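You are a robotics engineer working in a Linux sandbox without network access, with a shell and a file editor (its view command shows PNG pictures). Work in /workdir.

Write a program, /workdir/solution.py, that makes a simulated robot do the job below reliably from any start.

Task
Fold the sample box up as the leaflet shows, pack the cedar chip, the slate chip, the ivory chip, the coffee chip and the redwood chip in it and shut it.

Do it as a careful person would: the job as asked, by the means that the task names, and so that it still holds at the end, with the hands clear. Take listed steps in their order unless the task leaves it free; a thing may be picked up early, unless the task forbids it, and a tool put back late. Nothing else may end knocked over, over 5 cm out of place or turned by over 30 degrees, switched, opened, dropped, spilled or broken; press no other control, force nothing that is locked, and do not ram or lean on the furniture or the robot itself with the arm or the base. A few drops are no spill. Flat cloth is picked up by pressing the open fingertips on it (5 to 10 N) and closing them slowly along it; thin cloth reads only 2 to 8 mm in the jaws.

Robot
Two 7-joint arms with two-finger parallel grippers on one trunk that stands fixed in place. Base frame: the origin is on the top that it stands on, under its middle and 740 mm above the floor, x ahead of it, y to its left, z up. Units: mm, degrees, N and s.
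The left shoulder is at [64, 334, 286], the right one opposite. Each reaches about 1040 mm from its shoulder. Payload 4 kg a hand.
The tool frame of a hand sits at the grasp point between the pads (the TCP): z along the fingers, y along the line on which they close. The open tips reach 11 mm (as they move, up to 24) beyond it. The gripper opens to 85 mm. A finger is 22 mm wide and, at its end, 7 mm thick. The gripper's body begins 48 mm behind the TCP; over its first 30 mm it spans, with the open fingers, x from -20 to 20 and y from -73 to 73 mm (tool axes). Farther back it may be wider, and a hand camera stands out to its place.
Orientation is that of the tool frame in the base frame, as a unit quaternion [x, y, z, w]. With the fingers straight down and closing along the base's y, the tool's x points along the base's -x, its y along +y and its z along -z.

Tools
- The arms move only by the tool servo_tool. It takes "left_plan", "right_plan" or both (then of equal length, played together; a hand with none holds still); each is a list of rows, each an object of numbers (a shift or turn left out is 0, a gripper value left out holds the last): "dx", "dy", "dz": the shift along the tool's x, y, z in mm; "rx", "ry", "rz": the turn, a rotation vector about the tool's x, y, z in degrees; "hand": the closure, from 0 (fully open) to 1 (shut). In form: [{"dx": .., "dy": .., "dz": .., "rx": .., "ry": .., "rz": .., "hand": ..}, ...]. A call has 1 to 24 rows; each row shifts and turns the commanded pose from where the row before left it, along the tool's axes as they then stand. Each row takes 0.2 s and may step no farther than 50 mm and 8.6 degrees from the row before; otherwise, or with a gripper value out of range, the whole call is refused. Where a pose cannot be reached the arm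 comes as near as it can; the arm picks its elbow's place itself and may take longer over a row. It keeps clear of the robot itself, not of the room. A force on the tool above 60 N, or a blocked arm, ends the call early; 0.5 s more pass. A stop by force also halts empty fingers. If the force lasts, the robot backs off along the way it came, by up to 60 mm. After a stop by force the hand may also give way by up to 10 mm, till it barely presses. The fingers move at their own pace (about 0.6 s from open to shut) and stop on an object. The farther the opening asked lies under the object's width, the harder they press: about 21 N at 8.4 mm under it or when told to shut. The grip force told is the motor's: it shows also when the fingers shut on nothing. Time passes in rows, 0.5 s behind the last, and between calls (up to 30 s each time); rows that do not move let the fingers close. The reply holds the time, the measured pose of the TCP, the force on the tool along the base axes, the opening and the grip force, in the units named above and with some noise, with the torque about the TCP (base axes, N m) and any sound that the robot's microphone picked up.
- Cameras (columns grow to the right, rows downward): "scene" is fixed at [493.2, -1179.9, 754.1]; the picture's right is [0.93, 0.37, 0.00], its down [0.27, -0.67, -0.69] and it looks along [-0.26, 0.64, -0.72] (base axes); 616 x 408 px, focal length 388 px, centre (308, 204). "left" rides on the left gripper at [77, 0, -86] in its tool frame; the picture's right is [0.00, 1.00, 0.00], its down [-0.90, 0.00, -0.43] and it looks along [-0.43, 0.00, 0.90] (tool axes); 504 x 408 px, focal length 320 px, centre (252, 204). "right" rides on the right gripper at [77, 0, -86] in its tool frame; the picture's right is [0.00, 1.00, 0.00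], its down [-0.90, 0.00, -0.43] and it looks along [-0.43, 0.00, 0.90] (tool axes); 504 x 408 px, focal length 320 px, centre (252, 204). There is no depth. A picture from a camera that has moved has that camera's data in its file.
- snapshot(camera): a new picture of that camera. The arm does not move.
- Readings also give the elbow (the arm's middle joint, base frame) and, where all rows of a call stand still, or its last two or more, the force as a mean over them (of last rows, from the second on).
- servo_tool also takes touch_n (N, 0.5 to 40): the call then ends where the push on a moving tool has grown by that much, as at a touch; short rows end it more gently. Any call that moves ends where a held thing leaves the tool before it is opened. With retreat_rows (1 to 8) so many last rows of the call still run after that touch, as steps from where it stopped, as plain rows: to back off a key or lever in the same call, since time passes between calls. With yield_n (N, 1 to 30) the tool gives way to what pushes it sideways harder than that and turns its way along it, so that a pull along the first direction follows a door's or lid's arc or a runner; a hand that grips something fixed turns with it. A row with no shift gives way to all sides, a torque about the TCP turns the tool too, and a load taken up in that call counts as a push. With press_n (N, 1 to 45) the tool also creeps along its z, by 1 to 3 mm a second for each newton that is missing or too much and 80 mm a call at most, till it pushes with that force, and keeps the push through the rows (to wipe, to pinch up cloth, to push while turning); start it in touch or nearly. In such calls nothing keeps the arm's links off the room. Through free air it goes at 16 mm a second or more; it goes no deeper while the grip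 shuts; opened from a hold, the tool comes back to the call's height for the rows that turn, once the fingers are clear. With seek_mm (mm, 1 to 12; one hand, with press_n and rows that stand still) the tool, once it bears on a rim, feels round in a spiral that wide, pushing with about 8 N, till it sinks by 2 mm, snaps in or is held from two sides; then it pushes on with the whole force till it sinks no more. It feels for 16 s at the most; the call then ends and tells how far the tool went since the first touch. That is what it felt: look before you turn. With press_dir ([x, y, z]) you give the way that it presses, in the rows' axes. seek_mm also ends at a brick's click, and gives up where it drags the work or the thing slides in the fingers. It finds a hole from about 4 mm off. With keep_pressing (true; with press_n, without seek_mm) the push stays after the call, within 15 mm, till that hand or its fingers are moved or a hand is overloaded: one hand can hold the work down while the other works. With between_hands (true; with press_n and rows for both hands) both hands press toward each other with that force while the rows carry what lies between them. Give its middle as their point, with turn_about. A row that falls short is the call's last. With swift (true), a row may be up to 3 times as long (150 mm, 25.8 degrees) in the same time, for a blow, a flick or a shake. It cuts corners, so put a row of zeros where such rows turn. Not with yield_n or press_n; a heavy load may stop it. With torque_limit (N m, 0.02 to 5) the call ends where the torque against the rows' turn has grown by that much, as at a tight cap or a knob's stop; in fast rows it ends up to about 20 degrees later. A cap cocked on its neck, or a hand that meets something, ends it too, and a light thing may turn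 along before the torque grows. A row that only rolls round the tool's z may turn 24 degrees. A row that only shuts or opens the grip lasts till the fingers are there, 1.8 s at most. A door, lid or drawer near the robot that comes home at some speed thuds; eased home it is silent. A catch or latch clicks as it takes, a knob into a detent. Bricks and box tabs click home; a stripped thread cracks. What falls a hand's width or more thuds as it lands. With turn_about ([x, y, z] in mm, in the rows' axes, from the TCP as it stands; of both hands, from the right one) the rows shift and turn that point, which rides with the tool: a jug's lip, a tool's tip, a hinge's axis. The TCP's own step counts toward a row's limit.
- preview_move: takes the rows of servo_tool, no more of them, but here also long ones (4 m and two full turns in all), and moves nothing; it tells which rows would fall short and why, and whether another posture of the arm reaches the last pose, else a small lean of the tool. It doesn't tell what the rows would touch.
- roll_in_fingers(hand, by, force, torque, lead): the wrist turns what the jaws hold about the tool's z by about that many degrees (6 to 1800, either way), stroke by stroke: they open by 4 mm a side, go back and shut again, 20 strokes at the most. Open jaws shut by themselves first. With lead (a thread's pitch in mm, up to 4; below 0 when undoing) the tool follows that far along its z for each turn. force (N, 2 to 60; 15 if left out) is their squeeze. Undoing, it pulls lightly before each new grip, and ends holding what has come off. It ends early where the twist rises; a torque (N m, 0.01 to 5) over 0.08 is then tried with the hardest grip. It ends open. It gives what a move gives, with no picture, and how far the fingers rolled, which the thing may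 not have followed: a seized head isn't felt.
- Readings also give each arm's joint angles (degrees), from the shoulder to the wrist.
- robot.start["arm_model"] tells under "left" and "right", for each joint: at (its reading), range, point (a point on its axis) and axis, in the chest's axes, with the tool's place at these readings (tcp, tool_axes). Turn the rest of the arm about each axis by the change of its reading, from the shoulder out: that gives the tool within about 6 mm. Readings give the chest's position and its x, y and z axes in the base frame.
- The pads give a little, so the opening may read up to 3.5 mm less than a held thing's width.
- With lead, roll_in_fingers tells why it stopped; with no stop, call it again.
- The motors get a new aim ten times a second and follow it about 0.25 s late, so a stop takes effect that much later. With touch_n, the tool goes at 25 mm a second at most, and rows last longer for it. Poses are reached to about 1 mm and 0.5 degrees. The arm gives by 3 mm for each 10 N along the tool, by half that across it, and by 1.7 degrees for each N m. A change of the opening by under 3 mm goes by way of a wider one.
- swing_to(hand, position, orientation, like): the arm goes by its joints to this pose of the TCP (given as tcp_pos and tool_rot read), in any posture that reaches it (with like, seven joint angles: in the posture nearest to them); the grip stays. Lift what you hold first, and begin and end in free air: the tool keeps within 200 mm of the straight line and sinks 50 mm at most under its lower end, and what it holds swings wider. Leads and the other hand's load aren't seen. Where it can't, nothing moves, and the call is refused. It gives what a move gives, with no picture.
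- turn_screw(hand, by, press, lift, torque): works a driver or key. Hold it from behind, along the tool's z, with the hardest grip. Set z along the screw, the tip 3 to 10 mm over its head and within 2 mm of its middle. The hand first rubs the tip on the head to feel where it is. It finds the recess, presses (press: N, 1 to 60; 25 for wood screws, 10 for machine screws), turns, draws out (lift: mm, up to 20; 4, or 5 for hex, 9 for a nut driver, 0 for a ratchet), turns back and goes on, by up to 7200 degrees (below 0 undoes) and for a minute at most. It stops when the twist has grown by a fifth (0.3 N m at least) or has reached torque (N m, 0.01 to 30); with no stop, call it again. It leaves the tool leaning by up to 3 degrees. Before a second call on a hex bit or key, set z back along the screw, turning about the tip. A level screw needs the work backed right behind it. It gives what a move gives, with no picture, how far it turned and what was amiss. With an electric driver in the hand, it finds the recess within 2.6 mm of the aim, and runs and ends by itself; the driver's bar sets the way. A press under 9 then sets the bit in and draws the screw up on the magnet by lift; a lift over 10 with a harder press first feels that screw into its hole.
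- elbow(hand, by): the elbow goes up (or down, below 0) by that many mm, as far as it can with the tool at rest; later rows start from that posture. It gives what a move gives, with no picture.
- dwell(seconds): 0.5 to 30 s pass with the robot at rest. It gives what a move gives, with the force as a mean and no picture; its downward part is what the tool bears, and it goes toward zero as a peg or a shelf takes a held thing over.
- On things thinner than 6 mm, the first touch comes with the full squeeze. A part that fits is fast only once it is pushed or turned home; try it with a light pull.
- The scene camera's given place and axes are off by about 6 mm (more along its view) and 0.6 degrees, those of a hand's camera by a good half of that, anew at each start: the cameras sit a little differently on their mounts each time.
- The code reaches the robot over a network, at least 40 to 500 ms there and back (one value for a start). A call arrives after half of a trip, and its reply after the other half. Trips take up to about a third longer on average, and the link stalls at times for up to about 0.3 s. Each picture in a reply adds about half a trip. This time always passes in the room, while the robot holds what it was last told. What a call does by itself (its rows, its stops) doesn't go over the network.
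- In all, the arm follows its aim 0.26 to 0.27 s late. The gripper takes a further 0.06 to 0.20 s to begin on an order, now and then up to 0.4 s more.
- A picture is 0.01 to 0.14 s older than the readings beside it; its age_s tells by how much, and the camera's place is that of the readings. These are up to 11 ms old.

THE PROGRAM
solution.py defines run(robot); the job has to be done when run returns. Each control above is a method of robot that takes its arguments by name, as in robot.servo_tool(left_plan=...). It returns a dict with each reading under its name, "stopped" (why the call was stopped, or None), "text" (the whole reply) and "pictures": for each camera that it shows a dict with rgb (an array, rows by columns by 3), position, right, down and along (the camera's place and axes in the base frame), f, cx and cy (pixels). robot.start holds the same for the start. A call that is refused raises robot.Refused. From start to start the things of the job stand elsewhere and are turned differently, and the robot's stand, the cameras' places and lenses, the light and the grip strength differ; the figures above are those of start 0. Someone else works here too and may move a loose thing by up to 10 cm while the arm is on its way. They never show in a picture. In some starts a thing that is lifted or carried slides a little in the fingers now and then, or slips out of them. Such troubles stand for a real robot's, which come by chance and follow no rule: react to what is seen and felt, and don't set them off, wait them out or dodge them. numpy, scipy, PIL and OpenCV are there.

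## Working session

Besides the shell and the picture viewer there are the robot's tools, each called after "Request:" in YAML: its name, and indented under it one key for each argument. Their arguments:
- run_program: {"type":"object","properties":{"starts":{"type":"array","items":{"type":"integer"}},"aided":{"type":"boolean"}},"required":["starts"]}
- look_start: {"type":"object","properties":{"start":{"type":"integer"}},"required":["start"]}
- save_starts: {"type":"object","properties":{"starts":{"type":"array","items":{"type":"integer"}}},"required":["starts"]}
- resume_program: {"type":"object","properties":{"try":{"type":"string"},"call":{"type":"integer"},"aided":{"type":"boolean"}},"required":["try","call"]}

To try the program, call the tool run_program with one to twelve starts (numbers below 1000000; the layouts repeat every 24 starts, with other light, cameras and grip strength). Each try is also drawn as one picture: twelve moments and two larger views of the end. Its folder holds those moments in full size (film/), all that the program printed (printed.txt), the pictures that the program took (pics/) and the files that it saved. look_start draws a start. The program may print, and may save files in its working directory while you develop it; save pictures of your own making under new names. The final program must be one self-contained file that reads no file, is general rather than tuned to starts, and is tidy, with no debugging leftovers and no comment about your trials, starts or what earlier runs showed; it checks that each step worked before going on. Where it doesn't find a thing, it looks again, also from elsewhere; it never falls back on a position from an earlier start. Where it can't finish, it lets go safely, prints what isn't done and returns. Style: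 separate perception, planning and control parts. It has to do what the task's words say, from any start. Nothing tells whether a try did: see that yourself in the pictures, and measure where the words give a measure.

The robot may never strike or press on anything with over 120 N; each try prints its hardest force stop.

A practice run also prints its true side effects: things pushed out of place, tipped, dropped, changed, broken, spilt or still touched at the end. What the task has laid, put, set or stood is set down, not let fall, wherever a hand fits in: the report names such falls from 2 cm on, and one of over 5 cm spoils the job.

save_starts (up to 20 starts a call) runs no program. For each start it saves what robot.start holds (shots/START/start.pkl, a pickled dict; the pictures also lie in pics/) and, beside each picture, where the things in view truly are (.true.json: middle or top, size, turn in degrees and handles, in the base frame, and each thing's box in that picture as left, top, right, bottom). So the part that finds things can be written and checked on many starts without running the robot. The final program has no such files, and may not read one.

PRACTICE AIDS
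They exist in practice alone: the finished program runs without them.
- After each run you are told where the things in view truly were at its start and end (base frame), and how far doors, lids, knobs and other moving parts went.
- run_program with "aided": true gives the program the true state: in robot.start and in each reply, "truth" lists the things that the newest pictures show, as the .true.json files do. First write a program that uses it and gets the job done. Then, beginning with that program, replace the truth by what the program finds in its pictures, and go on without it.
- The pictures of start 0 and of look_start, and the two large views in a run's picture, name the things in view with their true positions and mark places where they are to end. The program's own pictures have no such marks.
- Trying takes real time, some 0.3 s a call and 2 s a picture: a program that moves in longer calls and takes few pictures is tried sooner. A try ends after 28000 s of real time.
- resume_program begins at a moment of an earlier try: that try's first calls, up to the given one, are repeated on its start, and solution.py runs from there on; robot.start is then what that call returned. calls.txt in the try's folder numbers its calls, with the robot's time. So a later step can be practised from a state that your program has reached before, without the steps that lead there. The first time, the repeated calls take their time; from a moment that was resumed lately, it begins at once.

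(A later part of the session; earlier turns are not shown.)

```bash
cd /workdir && cat src/b_see.py
```

```text
# ======================================================================================
# Perception
# ======================================================================================

BRIGHT, WARM, GREEN = range(3)
CARD_TINT = np.array([-0.25, 1.0, 0.0])
CHANNEL_GAIN = np.array([1.0, 1.6, 1.6])


def sampled(image, uv):
    """The image, interpolated at pixel positions of any shape."""
    flat = (uv.reshape(-1, 2) - 0.5).astype(np.float32)
    padded = np.resize(flat, (-(-max(len(flat), 1) // 256), 256, 2))
    values = cv2.remap(image, padded, None, cv2.INTER_LINEAR, borderMode=cv2.BORDER_REPLICATE)
    return values.reshape(padded.shape[0] * 256, -1)[:len(flat)].reshape(uv.shape[:-1] + image.shape[2:])


class View:
    """One picture as brightness, warmth and greenness, with its camera and the robot as it then stood."""

    def __init__(self, camera, picture, robot_body, mounts):
        red, green, blue = np.log(cv2.GaussianBlur(picture["rgb"].astype(np.float32), (0, 0), 0.7) + 6).transpose(2, 0, 1)
        self.colours = np.dstack([green, red - blue, 2 * green - red - blue])
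        self.camera, self.mounts, self.body = camera, mounts, robot_body
        self.focal, self.centre = picture["f"], np.array([picture["cx"], picture["cy"]])
        self.given = np.array(picture["position"]), unit([picture[k] for k in ("right", "down", "along")]).T
        self.free = self._free_of_robot()

    def place(self, mount=None):
        """Position and axes of the camera, corrected by how it sits on its mount."""
        mount = self.mounts[self.camera] if mount is None else mount
        position, axes = self.given
        return position + axes @ mount[:3], axes @ Rotation.from_rotvec(mount[3:], degrees=True).as_matrix()

    def project(self, points, mount=None):
        position, axes = self.place(mount)
        seen = (points - position) @ axes
        depth = np.maximum(seen[..., 2], 1.0)
        return self.centre + self.focal * seen[..., :2] / depth[..., None], depth

    def rays(self, uv):
        """Directions through the pixels, scaled to a depth of one."""
        return level((uv - self.centre) / self.focal, 1.0) @ self.place()[1].T

    def _free_of_robot(self):
        """For every fourth pixel, the depth up to which the robot hides nothing."""
        height, width = self.colours.shape[:2]
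        rays = self.rays(np.dstack(np.meshgrid(np.arange(2, width, 4.0), np.arange(2, height, 4.0))))
        centres, radii = self.body[0] - self.place()[0], self.body[1]
        apart = np.linalg.norm(centres, axis=1) > radii + 5
        along = unit(rays) @ centres[apart].T
        hit = (along > 0) & (dot(centres, centres)[apart] - along ** 2 < (radii[apart] + 3) ** 2)
        return np.where(hit, along, 1e4).min(-1) / np.linalg.norm(rays, axis=-1)

    def shows(self, points, border=4, robot=True):
        """Which points lie in the picture and are not behind the robot."""
        uv, depth = self.project(points)
        height, width = self.colours.shape[:2]
        inside = (depth > 30) & (uv > border).all(-1) & (uv < [width - border, height - border]).all(-1)
        cell = np.clip(uv // 4, 0, np.array(self.free.shape[::-1]) - 1).astype(int)
        return inside & (depth < self.free[cell[..., 1], cell[..., 0]] + 15) if robot else inside

    def colour(self, points):
        return sampled(self.colours, self.project(points)[0])


def search(views, fields, inner, outer, spots, clear, yaws=range(0, 360, 6), count=1):
    """The places and yaws at which a shape stands out best, with the share of its outline that shows.

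    `inner` and `outer` are pairs of points astride the outline; a view's field falls by `clear` across it.
    """
    def best_of(spots, yaw):
        placed = level(spots)[:, None, None] + np.array([inner, outer]) @ turn(UP, yaw).T
        steps, seen = 0.0, 0.0
        for view, field in zip(views, fields):
            values, both = sampled(field, view.project(placed)[0]), view.shows(placed).all(1)
            steps, seen = steps + np.clip((values[:, 0] - values[:, 1]) / clear, -1, 1) * both, seen + both
        scores = (steps / np.maximum(seen, 1)).mean(1)
        return scores.max(), *spots[scores.argmax()], yaw

    spots = spots[np.any([view.shows(level(spots), 0, robot=False) for view in views], 0)]
    rough, found = [best_of(spots, yaw) for yaw in yaws], []
    while rough and len(found) < count:
        _, x, y, yaw = max(rough)
        near = lattice((x - 28, y - 28), (x + 28, y + 28), 4).reshape(-1, 2)
        found.append(max(best_of(near, yaw + change) for change in range(-7, 8)))
        rough = [guess for guess in rough if abs(wrap(guess[3] - yaw)) > 20]
    return sorted(found, reverse=True)


# ---- the blank -----------------------------------------------------------------------

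RIMS = {panel: rim(NET[panel][3], 8.0) for panel in NET}


def cardness(view):
    return cv2.GaussianBlur(view.colours[..., WARM] - 1.2 * np.maximum(view.colours[..., GREEN] - 0.15, 0), (0, 0), 1.5)


def fit_blank(box, views):
    """The flat blank near a guess, and the share of its outline that shows; the cameras' mounts are fitted along."""
    views[0].mounts.update(dict.fromkeys(MOUNT_PLAY, np.zeros(6)))
    box = fit_box(box, views, cameras=tuple(MOUNT_PLAY), reaches=(30, 20, 12, 8, 5, 3, 2, 1.5))
    return box, agreement(box, views, 3.0)


def find_blank(views, near=(0, 0), reach=950.0):
    """The flat blank, as the outline that is warmer inside than outside, and the share of it that shows."""
    points, normals = (np.concatenate(part) for part in zip(*(rim(NET[panel][3], 36.0) for panel in NET)))
    free = ~on_blank(points + normals * 14)
    inner, outer = (level(points[free] + normals[free] * offset, CARD) for offset in (-16, 16))
    guesses = search(views, [cardness(view) for view in views], inner, outer, disc(near, reach, 28), 0.15, count=4)
    _, *place, yaw = max(guesses, key=lambda guess: fit_blank(Box(guess[1:3], guess[3]), views)[1] * min(guess[0], 0.6))
    return fit_blank(Box(place, yaw), views)


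def first_hits(box, position, rays):
    """Depth and panel number of the first panel that each ray meets; no panel gives -1."""
    depths = []
    for panel in NET:
        rot, shift = box.placement(panel)
        start, way = (position - shift) @ rot, rays @ rot
        depth = (CARD / 2 - start[2]) / np.where(abs(way[:, 2]) < 1e-6, 1e-6, way[:, 2])
        depths.append(np.where((depth > 0) & covers(panel, start[:2] + depth[:, None] * way[:, :2], 0.5), depth, np.inf))
    depths = np.array(depths)
    return depths.min(0), np.where(np.isfinite(depths.min(0)), depths.argmin(0), -1)


class Edges:
    """The card's edges that a view should show, and the colour steps found across them."""

    def __init__(self, box, view, also_hidden=False):
        position = view.place()[0]
        flat, panels, normals, uvs, depths, faces = [], [], [], [], [], []
        for number, (panel, (points, outward)) in enumerate(RIMS.items()):
            (low, depth), (high, _) = (view.project(box.point(level(points, z), panel)) for z in (0, CARD))
            along = view.project(box.point(level(points + outward[:, ::-1] * [1, -1]), panel))[0] - low
            normal = unit(along[:, ::-1] * [1, -1])
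            normal *= np.sign(dot(normal, view.project(box.point(level(points + outward), panel))[0] - low))[:, None]
            upper = dot(high - low, normal) > 0
            flat.append(level(points) + np.outer(upper, UP * CARD))
            uvs.append(np.where(upper[:, None], high, low))
            panels.append(np.full(len(points), number)), normals.append(normal), depths.append(depth)
            faces.append(box.placement(panel)[0][:, 2])
        flat, panels, normals, uvs, depths = map(np.concatenate, (flat, panels, normals, uvs, depths))
        self.flat, self.panels, self.view = flat, panels, view
        keep = depths > 30 if also_hidden else view.shows(self.points(box), 7)
        keep &= unit(self.points(box) - position)[:, 2] < -0.25 + (box.angles["back wall"] > 10)
        outer, faces = np.ones(len(flat), bool), np.array(faces)
        for pixels in (2.0, 4.5):
            depth, behind = first_hits(box, position, view.rays(uvs + normals * pixels))
            alike = abs(dot(faces[behind], faces[panels])) > 0.9
            keep &= (behind < 0) | ((depth > depths - 8) & ~(alike & (depth < depths + 20)))
            outer &= behind < 0
        self.flat, self.panels, self.outer = flat[keep], panels[keep], outer[keep]
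        self.uv, self.normals, self.pixel = uvs[keep], normals[keep], depths[keep] / view.focal

    def points(self, box):
        rots, shifts = (np.array(part) for part in zip(*map(box.placement, NET)))
        return np.einsum("nij,nj->ni", rots[self.panels], self.flat) + shifts[self.panels]

    def steps(self, offsets):
        """How clearly (1 is a clear edge) the picture steps at these pixel offsets from each edge."""
        at = self.uv[:, None] + offsets[..., None] * self.normals[:, None]
        step = sampled(self.view.colours, at - self.normals[:, None]) - sampled(self.view.colours, at + self.normals[:, None])
        return np.where(self.outer[:, None], step @ CARD_TINT / 0.16, np.linalg.norm(step, axis=-1) / 0.25)

    def evidence(self, slack=2.0):
        """For each edge point, from -0.5 where the picture shows no edge to 0.5 where it does."""
        offsets = np.outer(0.6 + slack / self.pixel, np.linspace(-1, 1, 5))
        return np.clip(self.steps(offsets).max(1, initial=0), 0, 1) - 0.5

    def weights(self):
        """How much each edge point counts; points that fall together in the picture count once."""
        return np.where(self.outer, 1.0, 1.4) / (cdist(self.uv, self.uv) < np.maximum(5.5 / self.pixel, 3.5)[:, None]).sum(1)

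    def matches(self, reach):
        """Pixel offset of the likeliest step within `reach` mm of each edge, and its weight."""
        span = 1.5 + reach / self.pixel
        grid = np.linspace(-1, 1, 21)
        steps = self.steps(np.outer(span, grid))
        peak = np.clip((np.tanh(steps / 1.5) * (1 - 0.35 * grid ** 2)).argmax(1), 1, 19)
        before, top, after = (steps[np.arange(len(peak)), peak + k] for k in (-1, 0, 1))
        fine = np.clip(0.5 * (after - before) / np.maximum(2 * top - before - after, 1e-3), -1, 1)
        weight = np.clip(top, 0, 1) ** 2 * (top > 0.3) * np.where(self.outer, 1.0, 0.15)
        return span * (grid[peak] + 0.1 * fine), weight


def fit_box(box, views, doubts=None, cameras=(), reaches=(12, 8, 5, 3, 2, 1.5), ignored=()):
    """The place and the angles near those of the box that fit the pictures best.

    `doubts` tells for some creases by how much their angles may be off; `ignored` panels do not count.
    The mounts of the named cameras are fitted along, in place.
    """
    mounts, creases = views[0].mounts, list(doubts or ())
    spread = np.r_[30, 30, 10, [doubts[name] for name in creases], [v for camera in cameras for v in MOUNT_PLAY[camera]]]
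    prior = np.r_[box.origin[:2], box.yaw, [box.angles[name] for name in creases], np.zeros(6 * len(cameras))]
    state = np.concatenate([prior[:3 + len(creases)], *(mounts[camera] for camera in cameras)])

    def box_of(state):
        return Box(state[:2], state[2], box.angles | dict(zip(creases, state[3:])), box.rests_on)

    for reach in reaches:
        now = box_of(state)
        nudged = [box_of(state + 0.01 * row) for row in np.eye(len(state))[:3 + len(creases)]]
        normal, pull = np.diag(spread ** -2.0), (prior - state) / spread ** 2
        for view in views:
            edges = Edges(now, view)
            offset, weight = edges.matches(reach)
            slopes = np.zeros((len(offset), len(state)))
            for k, moved in enumerate(nudged):
                slopes[:, k] = dot(view.project(edges.points(moved))[0] - edges.uv, edges.normals) / 0.01
            for k in range(6 * (view.camera in cameras)):
                uv = view.project(edges.points(now), mounts[view.camera] + 0.01 * np.eye(6)[k])[0]
                slopes[:, 3 + len(creases) + 6 * cameras.index(view.camera) + k] = dot(uv - edges.uv, edges.normals) / 0.01
            weight = weight * ~np.isin(list(NET), ignored)[edges.panels]
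            weight = weight / (1 + (offset / (0.7 + 0.5 * reach / edges.pixel)) ** 2) / (1 + edges.pixel ** -2)
            normal, pull = normal + slopes.T @ (slopes * weight[:, None]), pull + slopes.T @ (offset * weight)
        state = state + np.linalg.solve(normal, pull)
        for camera, mount in zip(cameras, state[3 + len(creases):].reshape(-1, 6)):
            mounts[camera] = mount
    return box_of(state)


MOUNT_PLAY = {"scene": [6, 6, 10, 0.6, 0.6, 0.6], "left": [3, 3, 5, 0.35, 0.35, 0.35], "right": [3, 3, 5, 0.35, 0.35, 0.35]}


def agreement(box, views, slack=2.0, least=25):
    """The share of the box's expected outline that the pictures show; 0 if fewer than `least` points are in view."""
    found = np.concatenate([edges.evidence(slack)[edges.outer] for edges in (Edges(box, view) for view in views)])
    return found.mean() + 0.5 if len(found) >= least else 0.0


def support(box, views, slack=2.0):
    return sum(edges.evidence(slack) @ edges.weights() for edges in (Edges(box, view) for view in views))


def shifted_box(box, views, ignored):
    """The box shifted by some 4 to 14 mm, to where most of its edges fall on steps in the pictures."""
    shifts = lattice((-10, -10), (10, 10), 2).reshape(-1, 2)
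    shifts, scores = shifts[np.linalg.norm(shifts, axis=1) > 3], 0.0
    for view in views:
        edges = Edges(box, view)
        uv = view.project(edges.points(box)[:, None] + level(shifts))[0]
        steps = edges.steps(dot(uv - edges.uv[:, None], edges.normals[:, None]))
        scores = scores + (edges.weights() * ~np.isin(list(NET), ignored)[edges.panels]) @ np.clip(steps, 0, 1)
    return box.moved(*box.origin[:2] + shifts[scores.argmax()], box.yaw)


def crease_trials(panel):
    """The angles to try for a crease; where a long panel hangs on a wall, the wall's are tried along."""
    if panel == "inner wall":
        return [{"front wall": wall, "wall top": min(0.57 * bend, 81), panel: bend - min(0.57 * bend, 81)}
                for wall in np.arange(0, 91, 7.5) for bend in np.arange(0, 181, 10)]
    if panel == "lid":
        return [{"back wall": wall, panel: bend} for wall in range(0, 91, 15) for bend in np.arange(0, 91, 2.5)]
    _, at, out, _ = NET[panel]
    reach = max(((NET[member][3] - at[:2]) @ out[:2]).max() for member in family(panel))
    return [{panel: angle} for angle in np.arange(-45 if "ear" in panel else 0, 112, np.degrees(4.5 / reach))]


def loose_creases(box):
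    """The creases that have been folded and can still spring; the rolled front wall locks those round it."""
    locked = [*limb("front wall"), *SIDES, "left front ear", "right front ear"] if box.angles["inner wall"] > 85 else []
    return [panel for panel in NET if box.angles[panel] != 0 and panel not in locked]


def measure_box(box, views, creases):
    """The box fitted near where it was, with the named creases tried through their whole range."""
    doubts = {"back wall": 1.5} | dict.fromkeys(loose_creases(box), 2.5) | dict.fromkeys(creases, 10.0)
    unknown = [member for panel in creases for member in family(panel)]
    expected, place, wide = box.angles, box.origin, fit_box(box, views, doubts, ignored=unknown)
    fits = [wide] + [fit_box(near, views, doubts, reaches=(2.5, 2, 1.5), ignored=unknown)
                     for near in (box, shifted_box(wide, views, unknown))]
    box = max(fits, key=lambda fit: support(fit, views, 0.3) - 0.5 * min(np.linalg.norm(fit.origin - place), 8))
    for panel in creases:
        trials = [box] + [box.folded(angles) for angles in crease_trials(panel)]
        box = max(trials, key=lambda trial: support(trial, views, 2.5) - min(abs(trial.angles[panel] - expected[panel]) / 20, 1.5))
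    return fit_box(box, views, doubts, reaches=(6, 4, 3, 2, 1.5)) if creases else box


def search_box(box, views):
    """Fits of the box, folded as it is, at the places round its last one where its outline stands out."""
    spots, fits = lattice(box.origin[:2] - 160, box.origin[:2] + 160, 20).reshape(-1, 2), []
    for view in views:
        edges = Edges(box, view, also_hidden=True)
        outline = np.flatnonzero(edges.outer)[::3]
        across = edges.normals[outline] @ view.place()[1][:, :2].T
        inner, outer = (box.local(edges.points(box)[outline] + reach * across) for reach in (-12, 12))
        if len(outline) and view.shows(level(spots), 0, robot=False).any():
            guesses = search([view], [cardness(view)], inner, outer, spots, 0.15, box.yaw + np.arange(-60, 61, 6), 2)
            fits += [measure_box(box.moved(*guess[1:]), views, ()) for guess in guesses]
    return fits


def track_box(box, views, creases):
    """The box as the pictures show it, and the share of its outline that bears this out."""
    best = measure_box(box, views, creases)
    if agreement(best, views) < 0.86:
        far = max([best] + search_box(box, views), key=lambda fit: support(fit, views) + 3 * (fit is best))
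        if far is not best:
            best = measure_box(far.folded(box.angles), views, creases)
    flat = [panel for panel in NET if box.angles[panel] == 0 and (panel not in creases or abs(best.angles[panel]) < 5)]
    return best.folded(dict.fromkeys(flat, 0.0)), agreement(best, views)


# ---- the room ------------------------------------------------------------------------

LEAFLET_SIZE, LEAFLET_LEAN, LEAFLET_DEPTH = (420.0, 305.0), 30.0, 193.0
CLUTTER_HEIGHT = 160.0


def table_colour(views, box):
    """The colour of the table next to the flat blank, in views of one camera."""
    flat = lattice((-220, -250), (220, 400), 10).reshape(-1, 2)
    ring = box.point(level(flat[on_blank(flat, 60) & ~on_blank(flat, 25)]))
    colours = np.concatenate([view.colour(ring)[view.shows(ring)] for view in views])
    if not len(colours):
        raise Trouble("the table round the blank does not show")
    colours = colours[::len(colours) // 400 + 1]
    alike = np.linalg.norm((colours[:, None] - colours) * [0.25, 1, 1], axis=-1) < 0.05
    return np.median(colours[alike[alike.sum(1).argmax()]], 0)


def like_table(colours, table):
    off = colours - table
    return (off[..., BRIGHT] > -0.7) & (abs(off[..., WARM] - 0.02) < 0.1) & (abs(off[..., GREEN]) < 0.08)


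class Leaflet:
    """The leaning sheet; its frame has the origin amid its bottom edge and Y to its back."""

    def __init__(self, place, yaw):
        self.origin, self.axes = level(np.asarray(place, float)), turn(UP, yaw)

    @staticmethod
    def sheet(flat):
        return flat[:, :1] * [1, 0, 0] + flat[:, 1:] * [0, sind(LEAFLET_LEAN), cosd(LEAFLET_LEAN)]

    def corners(self):
        width, height = LEAFLET_SIZE
        wedge = [(0, 0), (height * sind(LEAFLET_LEAN), height * cosd(LEAFLET_LEAN)), (LEAFLET_DEPTH, 0)]
        return np.array([(x, y, z) for x in (-width / 2, width / 2) for y, z in wedge]) @ self.axes.T + self.origin

    def hides(self, view, points):
        if view.project(self.corners())[1].min() < 30:
            return np.zeros(points.shape[:-1], bool)
        hull = ConvexHull(view.project(self.corners())[0]).equations
        return (view.project(points)[0] @ hull[:, :2].T + hull[:, 2] < 9).all(-1)


def printed_paper(view, table):
    """For each pixel, from 0 to 1, how much it looks like paper that is whiter than the table and has print on it."""
    off = cv2.GaussianBlur(view.colours, (0, 0), 1.0) - table
    pale = -(off[..., WARM] + off[..., GREEN])
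    white = np.clip((pale - 0.03) / 0.06, 0, 1) * np.clip((0.34 - pale) / 0.08, 0, 1) * (off[..., BRIGHT] > -0.5)
    bright = view.colours[..., BRIGHT] - table[BRIGHT]
    unmarked = cv2.morphologyEx(bright, cv2.MORPH_CLOSE, np.ones((9, 9)))
    marks = cv2.GaussianBlur(np.clip((unmarked - bright) / 0.25, 0, 1) * (unmarked > -0.4), (0, 0), 8)
    return cv2.GaussianBlur(cv2.morphologyEx(white, cv2.MORPH_CLOSE, np.ones((7, 7))) * np.clip(marks / 0.14, 0, 1), (0, 0), 1.5)


def find_leaflet(views, colour, table, near):
    """The leaflet, standing about square on the table, and the share of its outline that shows."""
    width, height = LEAFLET_SIZE
    points, normals = rim([(-width / 2, 0), (width / 2, 0), (width / 2, height), (-width / 2, height)], 36.0)
    inner, outer = (Leaflet.sheet(points + normals * offset) for offset in (-18, 18))
    spots, yaws = disc(near, 750, 28), table.yaw + np.add.outer(range(0, 360, 90), range(-18, 19, 6)).ravel()
    fields = [printed_paper(view, colour) for view in views]
    score, x, y, yaw = search(views, fields, inner, outer, spots[table.depth(spots) > -100], 0.7, yaws)[0]
    return Leaflet((x, y), yaw), score


class Table:
    """The table's top: for four directions at right angles, how far out it reaches."""

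    def __init__(self, yaw, reaches):
        self.yaw, self.reaches = yaw, np.array(reaches, float)
        self.normals = np.array([heading(yaw + 90 * k)[:2] for k in range(4)])

    def depth(self, points):
        """How far inside the table's outline the points lie."""
        return (self.reaches - points[..., :2] @ self.normals.T).min(-1)


def find_table(views, tables, box, feet, leaflet=None):
    """The nearest straight lines at which the table's colour ends, round the things that stand on it."""
    cell, half = 6.0, 150
    standing = np.array([*feet, *box.point([[0, 0, 0], [0, 130, 0]]), *(leaflet.corners() if leaflet else ())]) - box.origin
    insets = np.where(np.arange(len(standing)) < 4, 45, -20)
    ground = level(lattice(box.origin[:2] - half * cell, box.origin[:2] + half * cell, cell))
    hidden = on_blank(box.local(ground)[..., :2], 25)
    plans = []
    for view, table in zip(views, tables):
        colours = cv2.GaussianBlur(view.colour(ground), (0, 0), 0.8)
        seen = view.shows(ground) & ~hidden & ~(leaflet.hides(view, ground) if leaflet else hidden)
        plans.append(np.dstack([colours, np.where(seen, 1 + like_table(colours, table), 0)]).astype(np.float32))

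    def lines(yaw):
        """For each distance from the blank in that direction, the length of edge less that of plain table."""
        steps, inside = 0.0, 0.0
        for plan in plans:
            turned = cv2.warpAffine(plan, cv2.getRotationMatrix2D((half, half), -yaw, 1), plan.shape[:2],
                                    flags=cv2.INTER_NEAREST)
            inner, outer = turned[half - 2:-4], turned[half + 2:]
            counts = (inner[..., 3] == 2) & (outer[..., 3] > 0)
            step = np.linalg.norm(inner[..., :3] - outer[..., :3], axis=-1)
            steps, inside = steps + np.clip(step / 0.12, 0, 1) * counts, inside + counts
        return cell * ((steps - 0.55 * inside) / np.maximum(inside, 1)).sum(1), (inside > 0).sum(1)

    def edge(yaw):
        score, plain = lines(yaw)
        least = (standing @ heading(yaw) + insets).max()
        score[:int(least / cell)] = 0
        if score.max() < 45:
            return 0.0, max(cell * max(np.flatnonzero(plain > 10), default=0), least)
        first = np.flatnonzero(score >= max(0.4 * score.max(), 45))[0]
        band = np.maximum(score[first:first + 5] - 0.4 * score[first:first + 5].max(), 0)
        return score[first:first + 5].max(), cell * (first + band @ np.arange(len(band)) / band.sum())

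    yaw = max(np.arange(0, 90, 1.0), key=lambda yaw: sum(edge(yaw + 90 * k)[0] for k in range(4)))
    return Table(yaw, [edge(yaw + 90 * k)[1] + box.origin @ heading(yaw + 90 * k) for k in range(4)])


def find_clutter(views, tables, table, known):
    """Points over the table that no view shows empty, other than those over the `known` blocks."""
    ground = level(lattice((-700, -1300), (1100, 1300), 10))
    bare = table.depth(ground) < 15
    for middle, axes, half in known:
        bare |= (abs((ground - middle) @ axes)[..., :2] < half[:2] + 15).all(-1)

    def seen_through(points):
        return np.any([view.shows(points) & like_table(view.colour(points), colour) for view, colour in zip(views, tables)], 0)

    layers = [ground[ndimage.binary_opening(~bare & ~seen_through(ground), np.ones((5, 5)))]]
    for _ in range(int(CLUTTER_HEIGHT // 20)):
        above = layers[-1] + UP * 20
        layers.append(above[~seen_through(above)] if len(above) else above)
    return np.concatenate(layers)


# ---- the chips -----------------------------------------------------------------------

def chip_edges(view, centres, yaw, reach):
    """For chips at these centres, the colour step across each side's top and bottom edge (chip, side, top or bottom)."""
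    axes = turn(UP, yaw)
    normals = np.array([axes[:, 0], axes[:, 1], -axes[:, 0], -axes[:, 1]])
    halves = np.tile(CHIP[:2], 2) / 2
    spread = np.linspace(-0.8, 0.8, 5)[:, None] * np.roll(halves[:, None] * normals, 1, 0)[:, None]
    edges = (halves[:, None] * normals)[:, None, None] + spread[:, None] + np.outer(FLIPS, UP * CHIP[2] / 2)[:, None]
    inner, outer = (view.colour(centres[:, None, None, None] + edges + sign * reach * normals[:, None, None]) for sign in (-1, 1))
    steps = np.linalg.norm(inner - outer, axis=-1)
    steps[:, :, 1] *= ((view.place()[0] - centres) @ normals.T > halves)[..., None]
    return steps


def chip_shown(view, chip):
    return view.shows(chip.centre + level(CHIP_OUTLINE) @ chip.axes.T).all()


def fit_chip(views, chip, reach=12.0, twist=12.0):
    """The chip near this guess that fits the pictures best, and how clear its faintest side is (1 is clear)."""
    views = [view for view in views if chip_shown(view, chip)]
    if not views:
        return chip, 0.0
    for span, step, turns in ((reach, 3.0, np.arange(-twist, twist + 1, 6)), (3.0, 0.75, np.arange(-4.5, 5, 1.5))):
        centres = chip.centre + level(lattice((-span, -span), (span, span), step).reshape(-1, 2))
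        scores = np.array([sum(np.tanh(chip_edges(view, centres, chip.yaw + change, step + 0.5) / 0.3).mean((1, 3)) @ [1, 0.7]
                               for view in views) for change in turns])
        change, centre = np.unravel_index(scores.argmax(), scores.shape)
        chip = Chip(centres[centre], chip.yaw + turns[change])
    sides = [np.clip(chip_edges(view, chip.centre[None], chip.yaw, 2.5)[0].max(1) / 0.16, 0, 1).mean(1) for view in views]
    return chip, np.mean(sides, 0).min()


def lies_free(views, backgrounds, chip):
    """The share of background beside the chip, on the side with least of it."""
    points, normals = rim(CHIP_OUTLINE, 8.0)
    beside = chip.centre + np.array([level(points + 11 * normals, z * CHIP[2] / 2) for z in FLIPS]) @ chip.axes.T
    free = [backgrounds[view](beside).any(0) for view in views if chip_shown(view, chip)]
    return min(np.mean(free, 0)[normals @ side > 0.5].mean() for side in ((1, 0), (0, 1), (-1, 0), (0, -1))) if free else 0.0


def find_chips(backgrounds, centres):
    """(Clearness, chip) for the chips near these centres, clearest first.

    For each view, `backgrounds` tells which of the points round a chip look as they should.
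    """
    guesses, circle = [], np.array([heading(azimuth) for azimuth in range(0, 360, 20)])
    for view, background in backgrounds.items():
        seen = centres[view.shows(centres[:, None] + 38 * circle[::2]).all(1)]
        ring = seen[:, None] + 56 * circle - UP * CHIP[2] / 2
        patch = view.colour(seen[:, None] + level(lattice((-30, -30), (30, 30), 15).reshape(-1, 2), CHIP[2] / 2))
        seen = seen[(background(ring).mean(1) > 0.55) & (np.linalg.norm(patch.std(1), axis=-1) > 0.05)]
        for yaw in range(0, 180, 12) if len(seen) else ():
            sides = np.clip(chip_edges(view, seen, yaw, 5.0).max(2) / 0.2, 0, 1).mean(2)
            guesses += [(score, *centre, yaw) for score, centre in zip(sides.min(1) + sides.mean(1), seen) if score > 1.2]
    guesses, found = np.array(sorted(guesses, reverse=True)).reshape(-1, 5), []
    while len(guesses) and len(found) < 12:
        near = [view for view in backgrounds if view.project(guesses[0, 1:4])[1] < 750]
        chip, clearness = fit_chip(near, Chip(guesses[0, 1:4], guesses[0, 4]), 18.0, 18.0)
        if all(np.linalg.norm(chip.centre - known.centre) > 40 for _, known in found):
            found.append((clearness * (0.6 + 0.4 * lies_free(near, backgrounds, chip)), chip))
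        guesses = guesses[np.linalg.norm(guesses[:, 1:4] - guesses[0, 1:4], axis=1) > 42]
    return sorted(found, key=lambda entry: -entry[0])


def chips_on_table(views, tables, table, leaflet):
    centres = level(lattice((-700, -1300), (1100, 1300), 7).reshape(-1, 2), CHIP[2] / 2)
    backgrounds = {view: lambda points, view=view, colour=colour: like_table(view.colour(points), colour) & ~leaflet.hides(view, points)
                   for view, colour in zip(views, tables)}
    return find_chips(backgrounds, centres[table.depth(centres) > 0])


def chips_on_card(views, box):
    """(Clearness, chip) for the chips that lie on the base or on panels that are still flat."""
    flat = lattice((-160, -190), (160, 340), 7).reshape(-1, 2)
    lying = [panel for panel in NET if box.placement(panel)[0][2, 2] > 0.99]
    centres = box.point(level(flat[np.any([covers(panel, flat) for panel in lying], 0)], CARD + CHIP[2] / 2))
    return find_chips(dict.fromkeys(views, lambda points: np.ones(points.shape[:-1], bool)), centres)
```

```bash
cd /workdir && sed -n 295,352p src/e_job.py; cat dev/aid.py dev/first.py
```

```text
                if pose[0][2] < 200:
                    pose = opened(pose, min(hands.width(hand) + 16, OPEN) if hands.width(hand) > 1 else 0.0)
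                    away = shifted(pose, -45 * pose[1][:, 2])
                    hands.arrive(hand, [pose] * 3 + [away, lifted(away, max(150 - away[0][2], 20))], 15)
            except Trouble as trouble:
                print("While backing off:", trouble)
        self.laden = None

    # ---- the chips -------------------------------------------------------------------

    def recover_chips(self):
        """Looks for a chip that was dropped or moved, and takes it off the card if it lies there."""
        if self.lost_at is None:
            return
        near, self.lost_at = self.lost_at, None
        self.seek_chips([], near)
        if self.missing() and covers("base", self.box.local(near)[:2], 15):
            print("A chip fell into the box.")
            self.count_as_packed(Chip(near + UP * CHIP[2] / 2, self.box.yaw))
        for chip in [chip for chip in self.planner.chips if chip.centre[2] > CHIP[2] / 2 + 1]:
            try:
                self.set_aside(chip, self.box.edge_points())
            except Trouble as trouble:
                print("A chip stays where it fell:", trouble)
                self.back_off()
                if chip in self.planner.chips and covers("base", self.box.local(chip.centre)[:2]):
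                    self.planner.chips.remove(chip)
                    self.count_as_packed(chip)

    def count_as_packed(self, chip):
        self.packed.append(Chip(self.box.local(chip.centre), chip.yaw - self.box.yaw))

    def clear(self, busy):
        """Sets aside the chips that lie near the `busy` points, or else the nearest one."""
        near = KDTree(busy)
        chips = sorted(self.planner.chips, key=lambda chip: near.query(chip.centre)[0])
        for chip in chips[:max(sum(near.query(chip.centre)[0] < 55 for chip in chips), 1)]:
            self.set_aside(chip, busy)

    def set_aside(self, chip, busy):
        hand, grip, there, turned = self.planner.store(chip, self.plates(), busy)
        with self.carrying(hand, chip, grip, chip_path(there, grip, turned)):
            self.put(hand, chip_path(there, grip, turned))
        self.planner.chips.append(fit_chip([self.view(hand)], there)[0])

    @contextlib.contextmanager
    def carrying(self, hand, chip, grip, poses):
        """Picks a chip up for a way through the poses, and puts it back if that fails."""
        ways = self.planner.picks(hand, chip, self.plates()) if chip in self.planner.chips else {}
        if grip not in ways:
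            raise Moved("the chip cannot be taken that way any more")
        path = chip_path(chip, grip, ways[grip][1])
        self.make_way(other(hand), path + poses)
        self.travel(hand, path[0])
        seen, clearness = fit_chip([self.view(hand)], chip)
        self.planner.chips.remove(chip)
        self.lost_at = chip.centre
        if clearness < CLEAR_CHIP:

import pickle,time,traceback,os,sys,glob,builtins
LOG=open('log.txt','w'); say=builtins.print
def print(*a,**k): say(*a,file=LOG,flush=True)
np.set_printoptions(precision=1,suppress=True,linewidth=250)
AB=lambda n:''.join(w[0] for w in n.split()) if n!='lid' else 'lid'
class Dev(Job):
    CHEAT=False
    def __init__(s,robot):
        super().__init__(robot); s.T={}; s.fresh=set(); note=s.hands.note; s.n=-1; s.k=0; s.maxf={h:0 for h in HANDS}; s.grip=0; s.t0=time.process_time()
        def n2(rep):
            s.n+=1
            for t in rep.get('truth',[]) or []: s.T[t['name']]=t; s.fresh.add(t['name'])
            if rep.get('stopped') and 'was asked' not in rep['stopped']: print(f'  [{s.n}] STOP',rep['stopped'][:110],[rep[h+'_joint angles'] for h in HANDS])
            for l in rep['text'].splitlines():
                if s.n and ('heard' in l or 'short' in l or 'reach' in l) and not l.endswith('can: row 1'): print(f'  [{s.n}] TEXT',l[-120:],*([] if 'heard' in l else [rep[h+'_joint angles'] for h in HANDS]))
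            for h in HANDS:
                if h+'_force' in rep: s.maxf[h]=max(s.maxf[h],np.linalg.norm(rep[h+'_force']))
            s.grip=max(s.grip,*[rep.get(h+'_gripper_force',0) for h in HANDS]); return note(rep)
        s.hands.note=n2; n2(robot.start)
        for name in 'raise_side turn_ear tilt square roll crimp flatten crease_lid tuck close_lid slide pack_one set_aside'.split(): setattr(s,name,s.traced(name,getattr(s,name)))
    def traced(s,name,f):
        def g(*a):
            s.save(); s.grip=0; s.maxf={h:0 for h in HANDS}
            d=[x if isinstance(x,str) else (x.hand[0],x.variant.astype(int).tolist()) if isinstance(x,Share) else x if isinstance(x,tuple) else x.centre if isinstance(x,Chip) else x[-1] if name=='slide' else '' for x in a]
            print(f'[{s.n}] {name}',*d,flush=True); r=f(*a); print(f'    -> F {s.maxf["left"]:.0f} {s.maxf["right"]:.0f} G{s.grip:.0f} |',s.angles(),flush=True); return r
        return g
    def true_angles(s): return {p:abs(s.T['sample box '+p]['now'])*np.sign(s.T['sample box '+p]['now']) for p in NET if 'sample box '+p in s.T and 'now' in s.T['sample box '+p]}
    def angles(s): return ' '.join(f'{AB(p)}{a:.0f}' for p,a in s.true_angles().items() if abs(a)>2)
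    def save(s):
        r=s.planner.room; b=s.box
        pickle.dump(dict(box=(b.origin,b.yaw,b.angles),chips=[(c.centre,c.yaw) for c in s.planner.chips],mounts=s.mounts,T=s.T,aim=s.hands.aim,extra=s.extra()),open(f'state{s.n}.pkl','wb'))
    def extra(s): return [(c.centre,c.yaw) for c in s.packed]
    def view(s,camera,picture=None):
        picture=picture or s.hands.picture(camera); v=super().view(camera,picture); v.picture=picture; return v
    def packv(s,views): return [(v.camera,{k:(cv2.imencode('.png',x)[1] if k=='rgb' else x) for k,x in v.picture.items()},v.body) for v in views]
    def do(s):
        for f in s.stages().values(): f()
        s.back_off()
    def calibrated(s,views,spare):
        pickle.dump(dict(views=s.packv(views),T=s.T,box=(s.box.origin,s.box.yaw),leaflet=(s.leaflet.origin,bearing(s.leaflet.axes[:,0]))),open('survey.pkl','wb'))
        r=super().calibrated(views,spare); print('calibrated',r,[round(float(agreement(s.box,[v],least=60)),2) for v in views]); return r
    def map_table(s,views):
        super().map_table(views); t=s.T.get('sample box'); P=s.planner
        pickle.dump(dict(room=(P.room.field,P.room.flat_field,P.room.table.yaw,P.room.table.reaches),colours=s.table_colours,leaflet=(s.leaflet.origin,bearing(s.leaflet.axes[:,0]))),open('room.pkl','wb'))
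        if t: print('survey',len(views),(s.box.origin-t['centre'])[:2],'%.1f'%wrap(s.box.yaw-t['yaw']),P.room.table.yaw,P.room.table.reaches,s.chip_err(P.chips))
    def chip_err(s,chips):
        TC=[v['centre'] for n,v in s.T.items() if 'chip' in n]
        return [round(min(np.linalg.norm(c.centre-x) for x in TC)) for c in chips] if TC else ''
    def seek_chips(s,views,near=None):
        n=s.n; v=super().seek_chips(views,near)
        if near is not None or s.n>n:
            print(f'  [{n}-{s.n}] seek',near,len(v),'missing',s.missing(),s.chip_err(s.planner.chips)); pickle.dump(dict(views=s.packv(v),T=s.T,mounts=s.mounts,box=(s.box.origin,s.box.yaw,s.box.angles)),open(f'seek{s.n}.pkl','wb'))
        return v
    def count_as_packed(s,chip):
        super().count_as_packed(chip); print(f'  [{s.n}] packed',s.packed[-1].centre,'%.0f'%wrap(s.packed[-1].yaw),s.chip_err([chip]))
    def locate(s,views,creases=()):
        b=s.box; s.k+=1; t=s.T.get('sample box'); fresh=s.fresh; s.fresh=set()
        pickle.dump(dict(views=s.packv(views),box=(b.origin,b.yaw,b.angles,b.rests_on),creases=creases,T=s.T,fresh=fresh,mounts=s.mounts,n=s.n),open(f'loc{s.n:04d}.pkl','wb'))
        ok=super().locate(views,creases); e=s.box.origin-b.origin
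        if not ok: print(f'  [{s.n}] SEE unsure',[v.camera for v in views]); return ok
        if np.linalg.norm(e)>8 or abs(wrap(s.box.yaw-b.yaw))>3: print(f'  [{s.n}] box shifted',e[:2],'%.0f'%wrap(s.box.yaw-b.yaw))
        if t and b.rests_on=='base' and 'sample box' in fresh:
            A={c:a for c,a in s.true_angles().items() if 'sample box '+c in fresh}; e=(s.box.origin-t['centre'])[:2]; y=wrap(s.box.yaw-t['yaw'])
            ea={AB(c):(round(s.box.angles[c]),round(A[c])) for c in A if abs(s.box.angles[c]-A[c])>(6 if c in creases else 14) and (c in creases or s.box.angles[c])}
            if np.linalg.norm(e)>4 or abs(y)>1.5 or ea: print(f'  [{s.n}] SEE err',e,'%.1f'%y,ea)
            if s.CHEAT and (np.linalg.norm(e)>8 or abs(y)>3 or any(abs(s.box.angles[c]-A[c])>15 for c in creases if c in A)):
                print('  CHEATED'); s.box=Box(t['centre'],t['yaw'],s.box.angles|{c:A[c] for c in creases if c in A})
        return ok
class Shim:
    def __init__(s,robot,start): s.r=robot; s.start=start
    def __getattr__(s,k): return getattr(s.r,k)
def resume(robot,name,n,state=None):
    d='/workdir/runs/'+name; k=int(name.split('start')[1])%24; st=pickle.load(open(f'/workdir/shots/{k}/start.pkl','rb'))
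    J=Dev(Shim(robot,st)); J.hands.note(robot.start); J.n=n; J.hands.aim={h:J.hands.pose(h) for h in HANDS}
    R=pickle.load(open(d+'/room.pkl','rb')); pickle.dump(R,open('room.pkl','wb')); r=J.planner.room; r.field,r.flat_field=R['room'][:2]; r.table=Table(*R['room'][2:]); J.table_colours=R['colours']; J.leaflet=Leaflet(R['leaflet'][0][:2],R['leaflet'][1])
    m=state or max(x for x in (int(f.split('state')[-1][:-4]) for f in glob.glob(d+'/state*.pkl')) if x<=n); S=pickle.load(open(f'{d}/state{m}.pkl','rb'))
    J.box=Box(*S['box']); J.planner.chips=[Chip(*c) for c in S['chips']]; J.mounts.update(S['mounts']); J.T=S['T']|J.T if False else dict(S['T'])
    J.packed=[Chip(*c) for c in S['extra']]
    if m==n: J.hands.aim={h:opened(J.hands.pose(h),S['aim'][h][2]) for h in HANDS}
    return J
def share(J,step,i,hand,variant):
    part=step.parts[i]; sh=Share(hand,part,0); sh.variant=np.array(variant,float); return sh
def guarded(J,f):
    try: f(); say('DONE')
    except Exception: print(f'[{J.n}] FAIL',traceback.format_exc()[-700:]); say('FAIL',traceback.format_exc().splitlines()[-1][:200])
    say('calls',J.n,'cpu %.0f'%(time.process_time()-J.t0),J.angles())
def run(robot):
    J=Dev(robot); guarded(J,J.do)
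def verbose(J,h,chunk=3,n=30,pic=True):
    H=J.hands; go=H.go
    def g(hand,poses,step=45.,**o):
        if hand!=h or o: return go(hand,poses,step,**o)
        for i in range(0,len(poses),chunk):
            go(hand,poses[i:i+chunk],step)
            if pic: J.view(h)
            print(f'   [{J.n}]',J.box.local(H.pose(h)[0]+H.pose(h)[1][:,2]*tip_reach(H.width(h))),'w%.1f'%H.width(h),H.force(h)@J.box.axes,J.angles()[:n])
    H.go=g

_close=Dev.close_lid
def close_verbose(J,lid,worker):
    H=J.hands; go=H.go; h=worker.hand
    def g(hand,poses,step=45.,**o):
        r=go(hand,poses,step,**o); J.view('scene')
        print(f'   [{J.n}]',J.box.local(H.pose(h)[0]+H.pose(h)[1][:,2]*tip_reach(H.width(h))),'w%.1f'%H.width(h),H.force(h)@J.box.axes,r,*[a for a in J.angles().split() if a[:2] in ('bw','li','lf','wt') and a[:3]!='lfe'])
        return r
    H.go=g
    try: _close(J,lid,worker)
    finally: H.go=go
Dev.close_lid=close_verbose
import os; os.environ['OPENBLAS_NUM_THREADS']='1'
exec(open('/workdir/dev/lib.py').read())
from multiprocessing import Pool
def views_of(k):
    s=start(k); M={c:np.zeros(6) for c in MOUNT_PLAY}; P=Planner(s)
    parts=[x for h in HANDS for x in (P.arms[h].spheres(np.array(s[h+'_tcp_pos']),Rotation.from_quat(s[h+'_tool_rot']).as_matrix(),85.,np.array(s[h+'_elbow'])),P.arms[h].column())]
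    return P,[View(c,s['pictures'][c],tuple(map(np.concatenate,zip(*parts))),M) for c in ('scene','left','right')]
ROOMS=pickle.load(open('/workdir/dev/rooms.pkl','rb'))
def one(k):
    P,V=views_of(k); TT=truth(k); T=TT['sample box']; t=time.time()
    b,sh=find_blank(V[:1])
    e=np.linalg.norm(b.origin[:2]-T['centre'][:2]); y=wrap(b.yaw-T['yaw'])
    c=table_colour(V[:1],b); t0=find_table(V[:1],[c],b,P.feet); L,sc=find_leaflet(V[:1],c,t0,b.origin); tb=find_table(V[:1],[c],b,P.feet,L); l=ROOMS[k%24]['leaf']; R=Table(*ROOMS[k%24]['table'])
    le=(np.linalg.norm(L.origin[:2]-l[0]),wrap(bearing(L.axes[:,0])-l[1]))
    d=lambda t:(np.array([t.reaches[np.argmax(t.normals@n)] for n in R.normals])-R.reaches).round().astype(int)[np.roll(range(4),-np.argmax(R.normals@L.axes[:2,1]))]
    return f"{k} ({k%24}) {'BAD' if e>40 or abs(y)>5 else ''} e{e:.0f} sh{sh:.2f} leaf {'BAD' if le[0]>50 or abs(le[1])>8 else ''} {le[0]:.0f} {le[1]:.0f} s{sc:.2f} t0 {wrap(t0.yaw-R.yaw,90):.0f} {d(t0)} t {wrap(tb.yaw-R.yaw,90):.0f} {d(tb)}".replace('  ',' ').replace('  ',' ')
if __name__=='__main__':
    cv2.setNumThreads(1); ks=[int(a) for a in sys.argv[1:]] or sorted(map(int,os.listdir('/workdir/shots')),key=lambda k:(k%24,k))
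    for r in Pool(2).imap(one,ks): print(r,flush=True)
```

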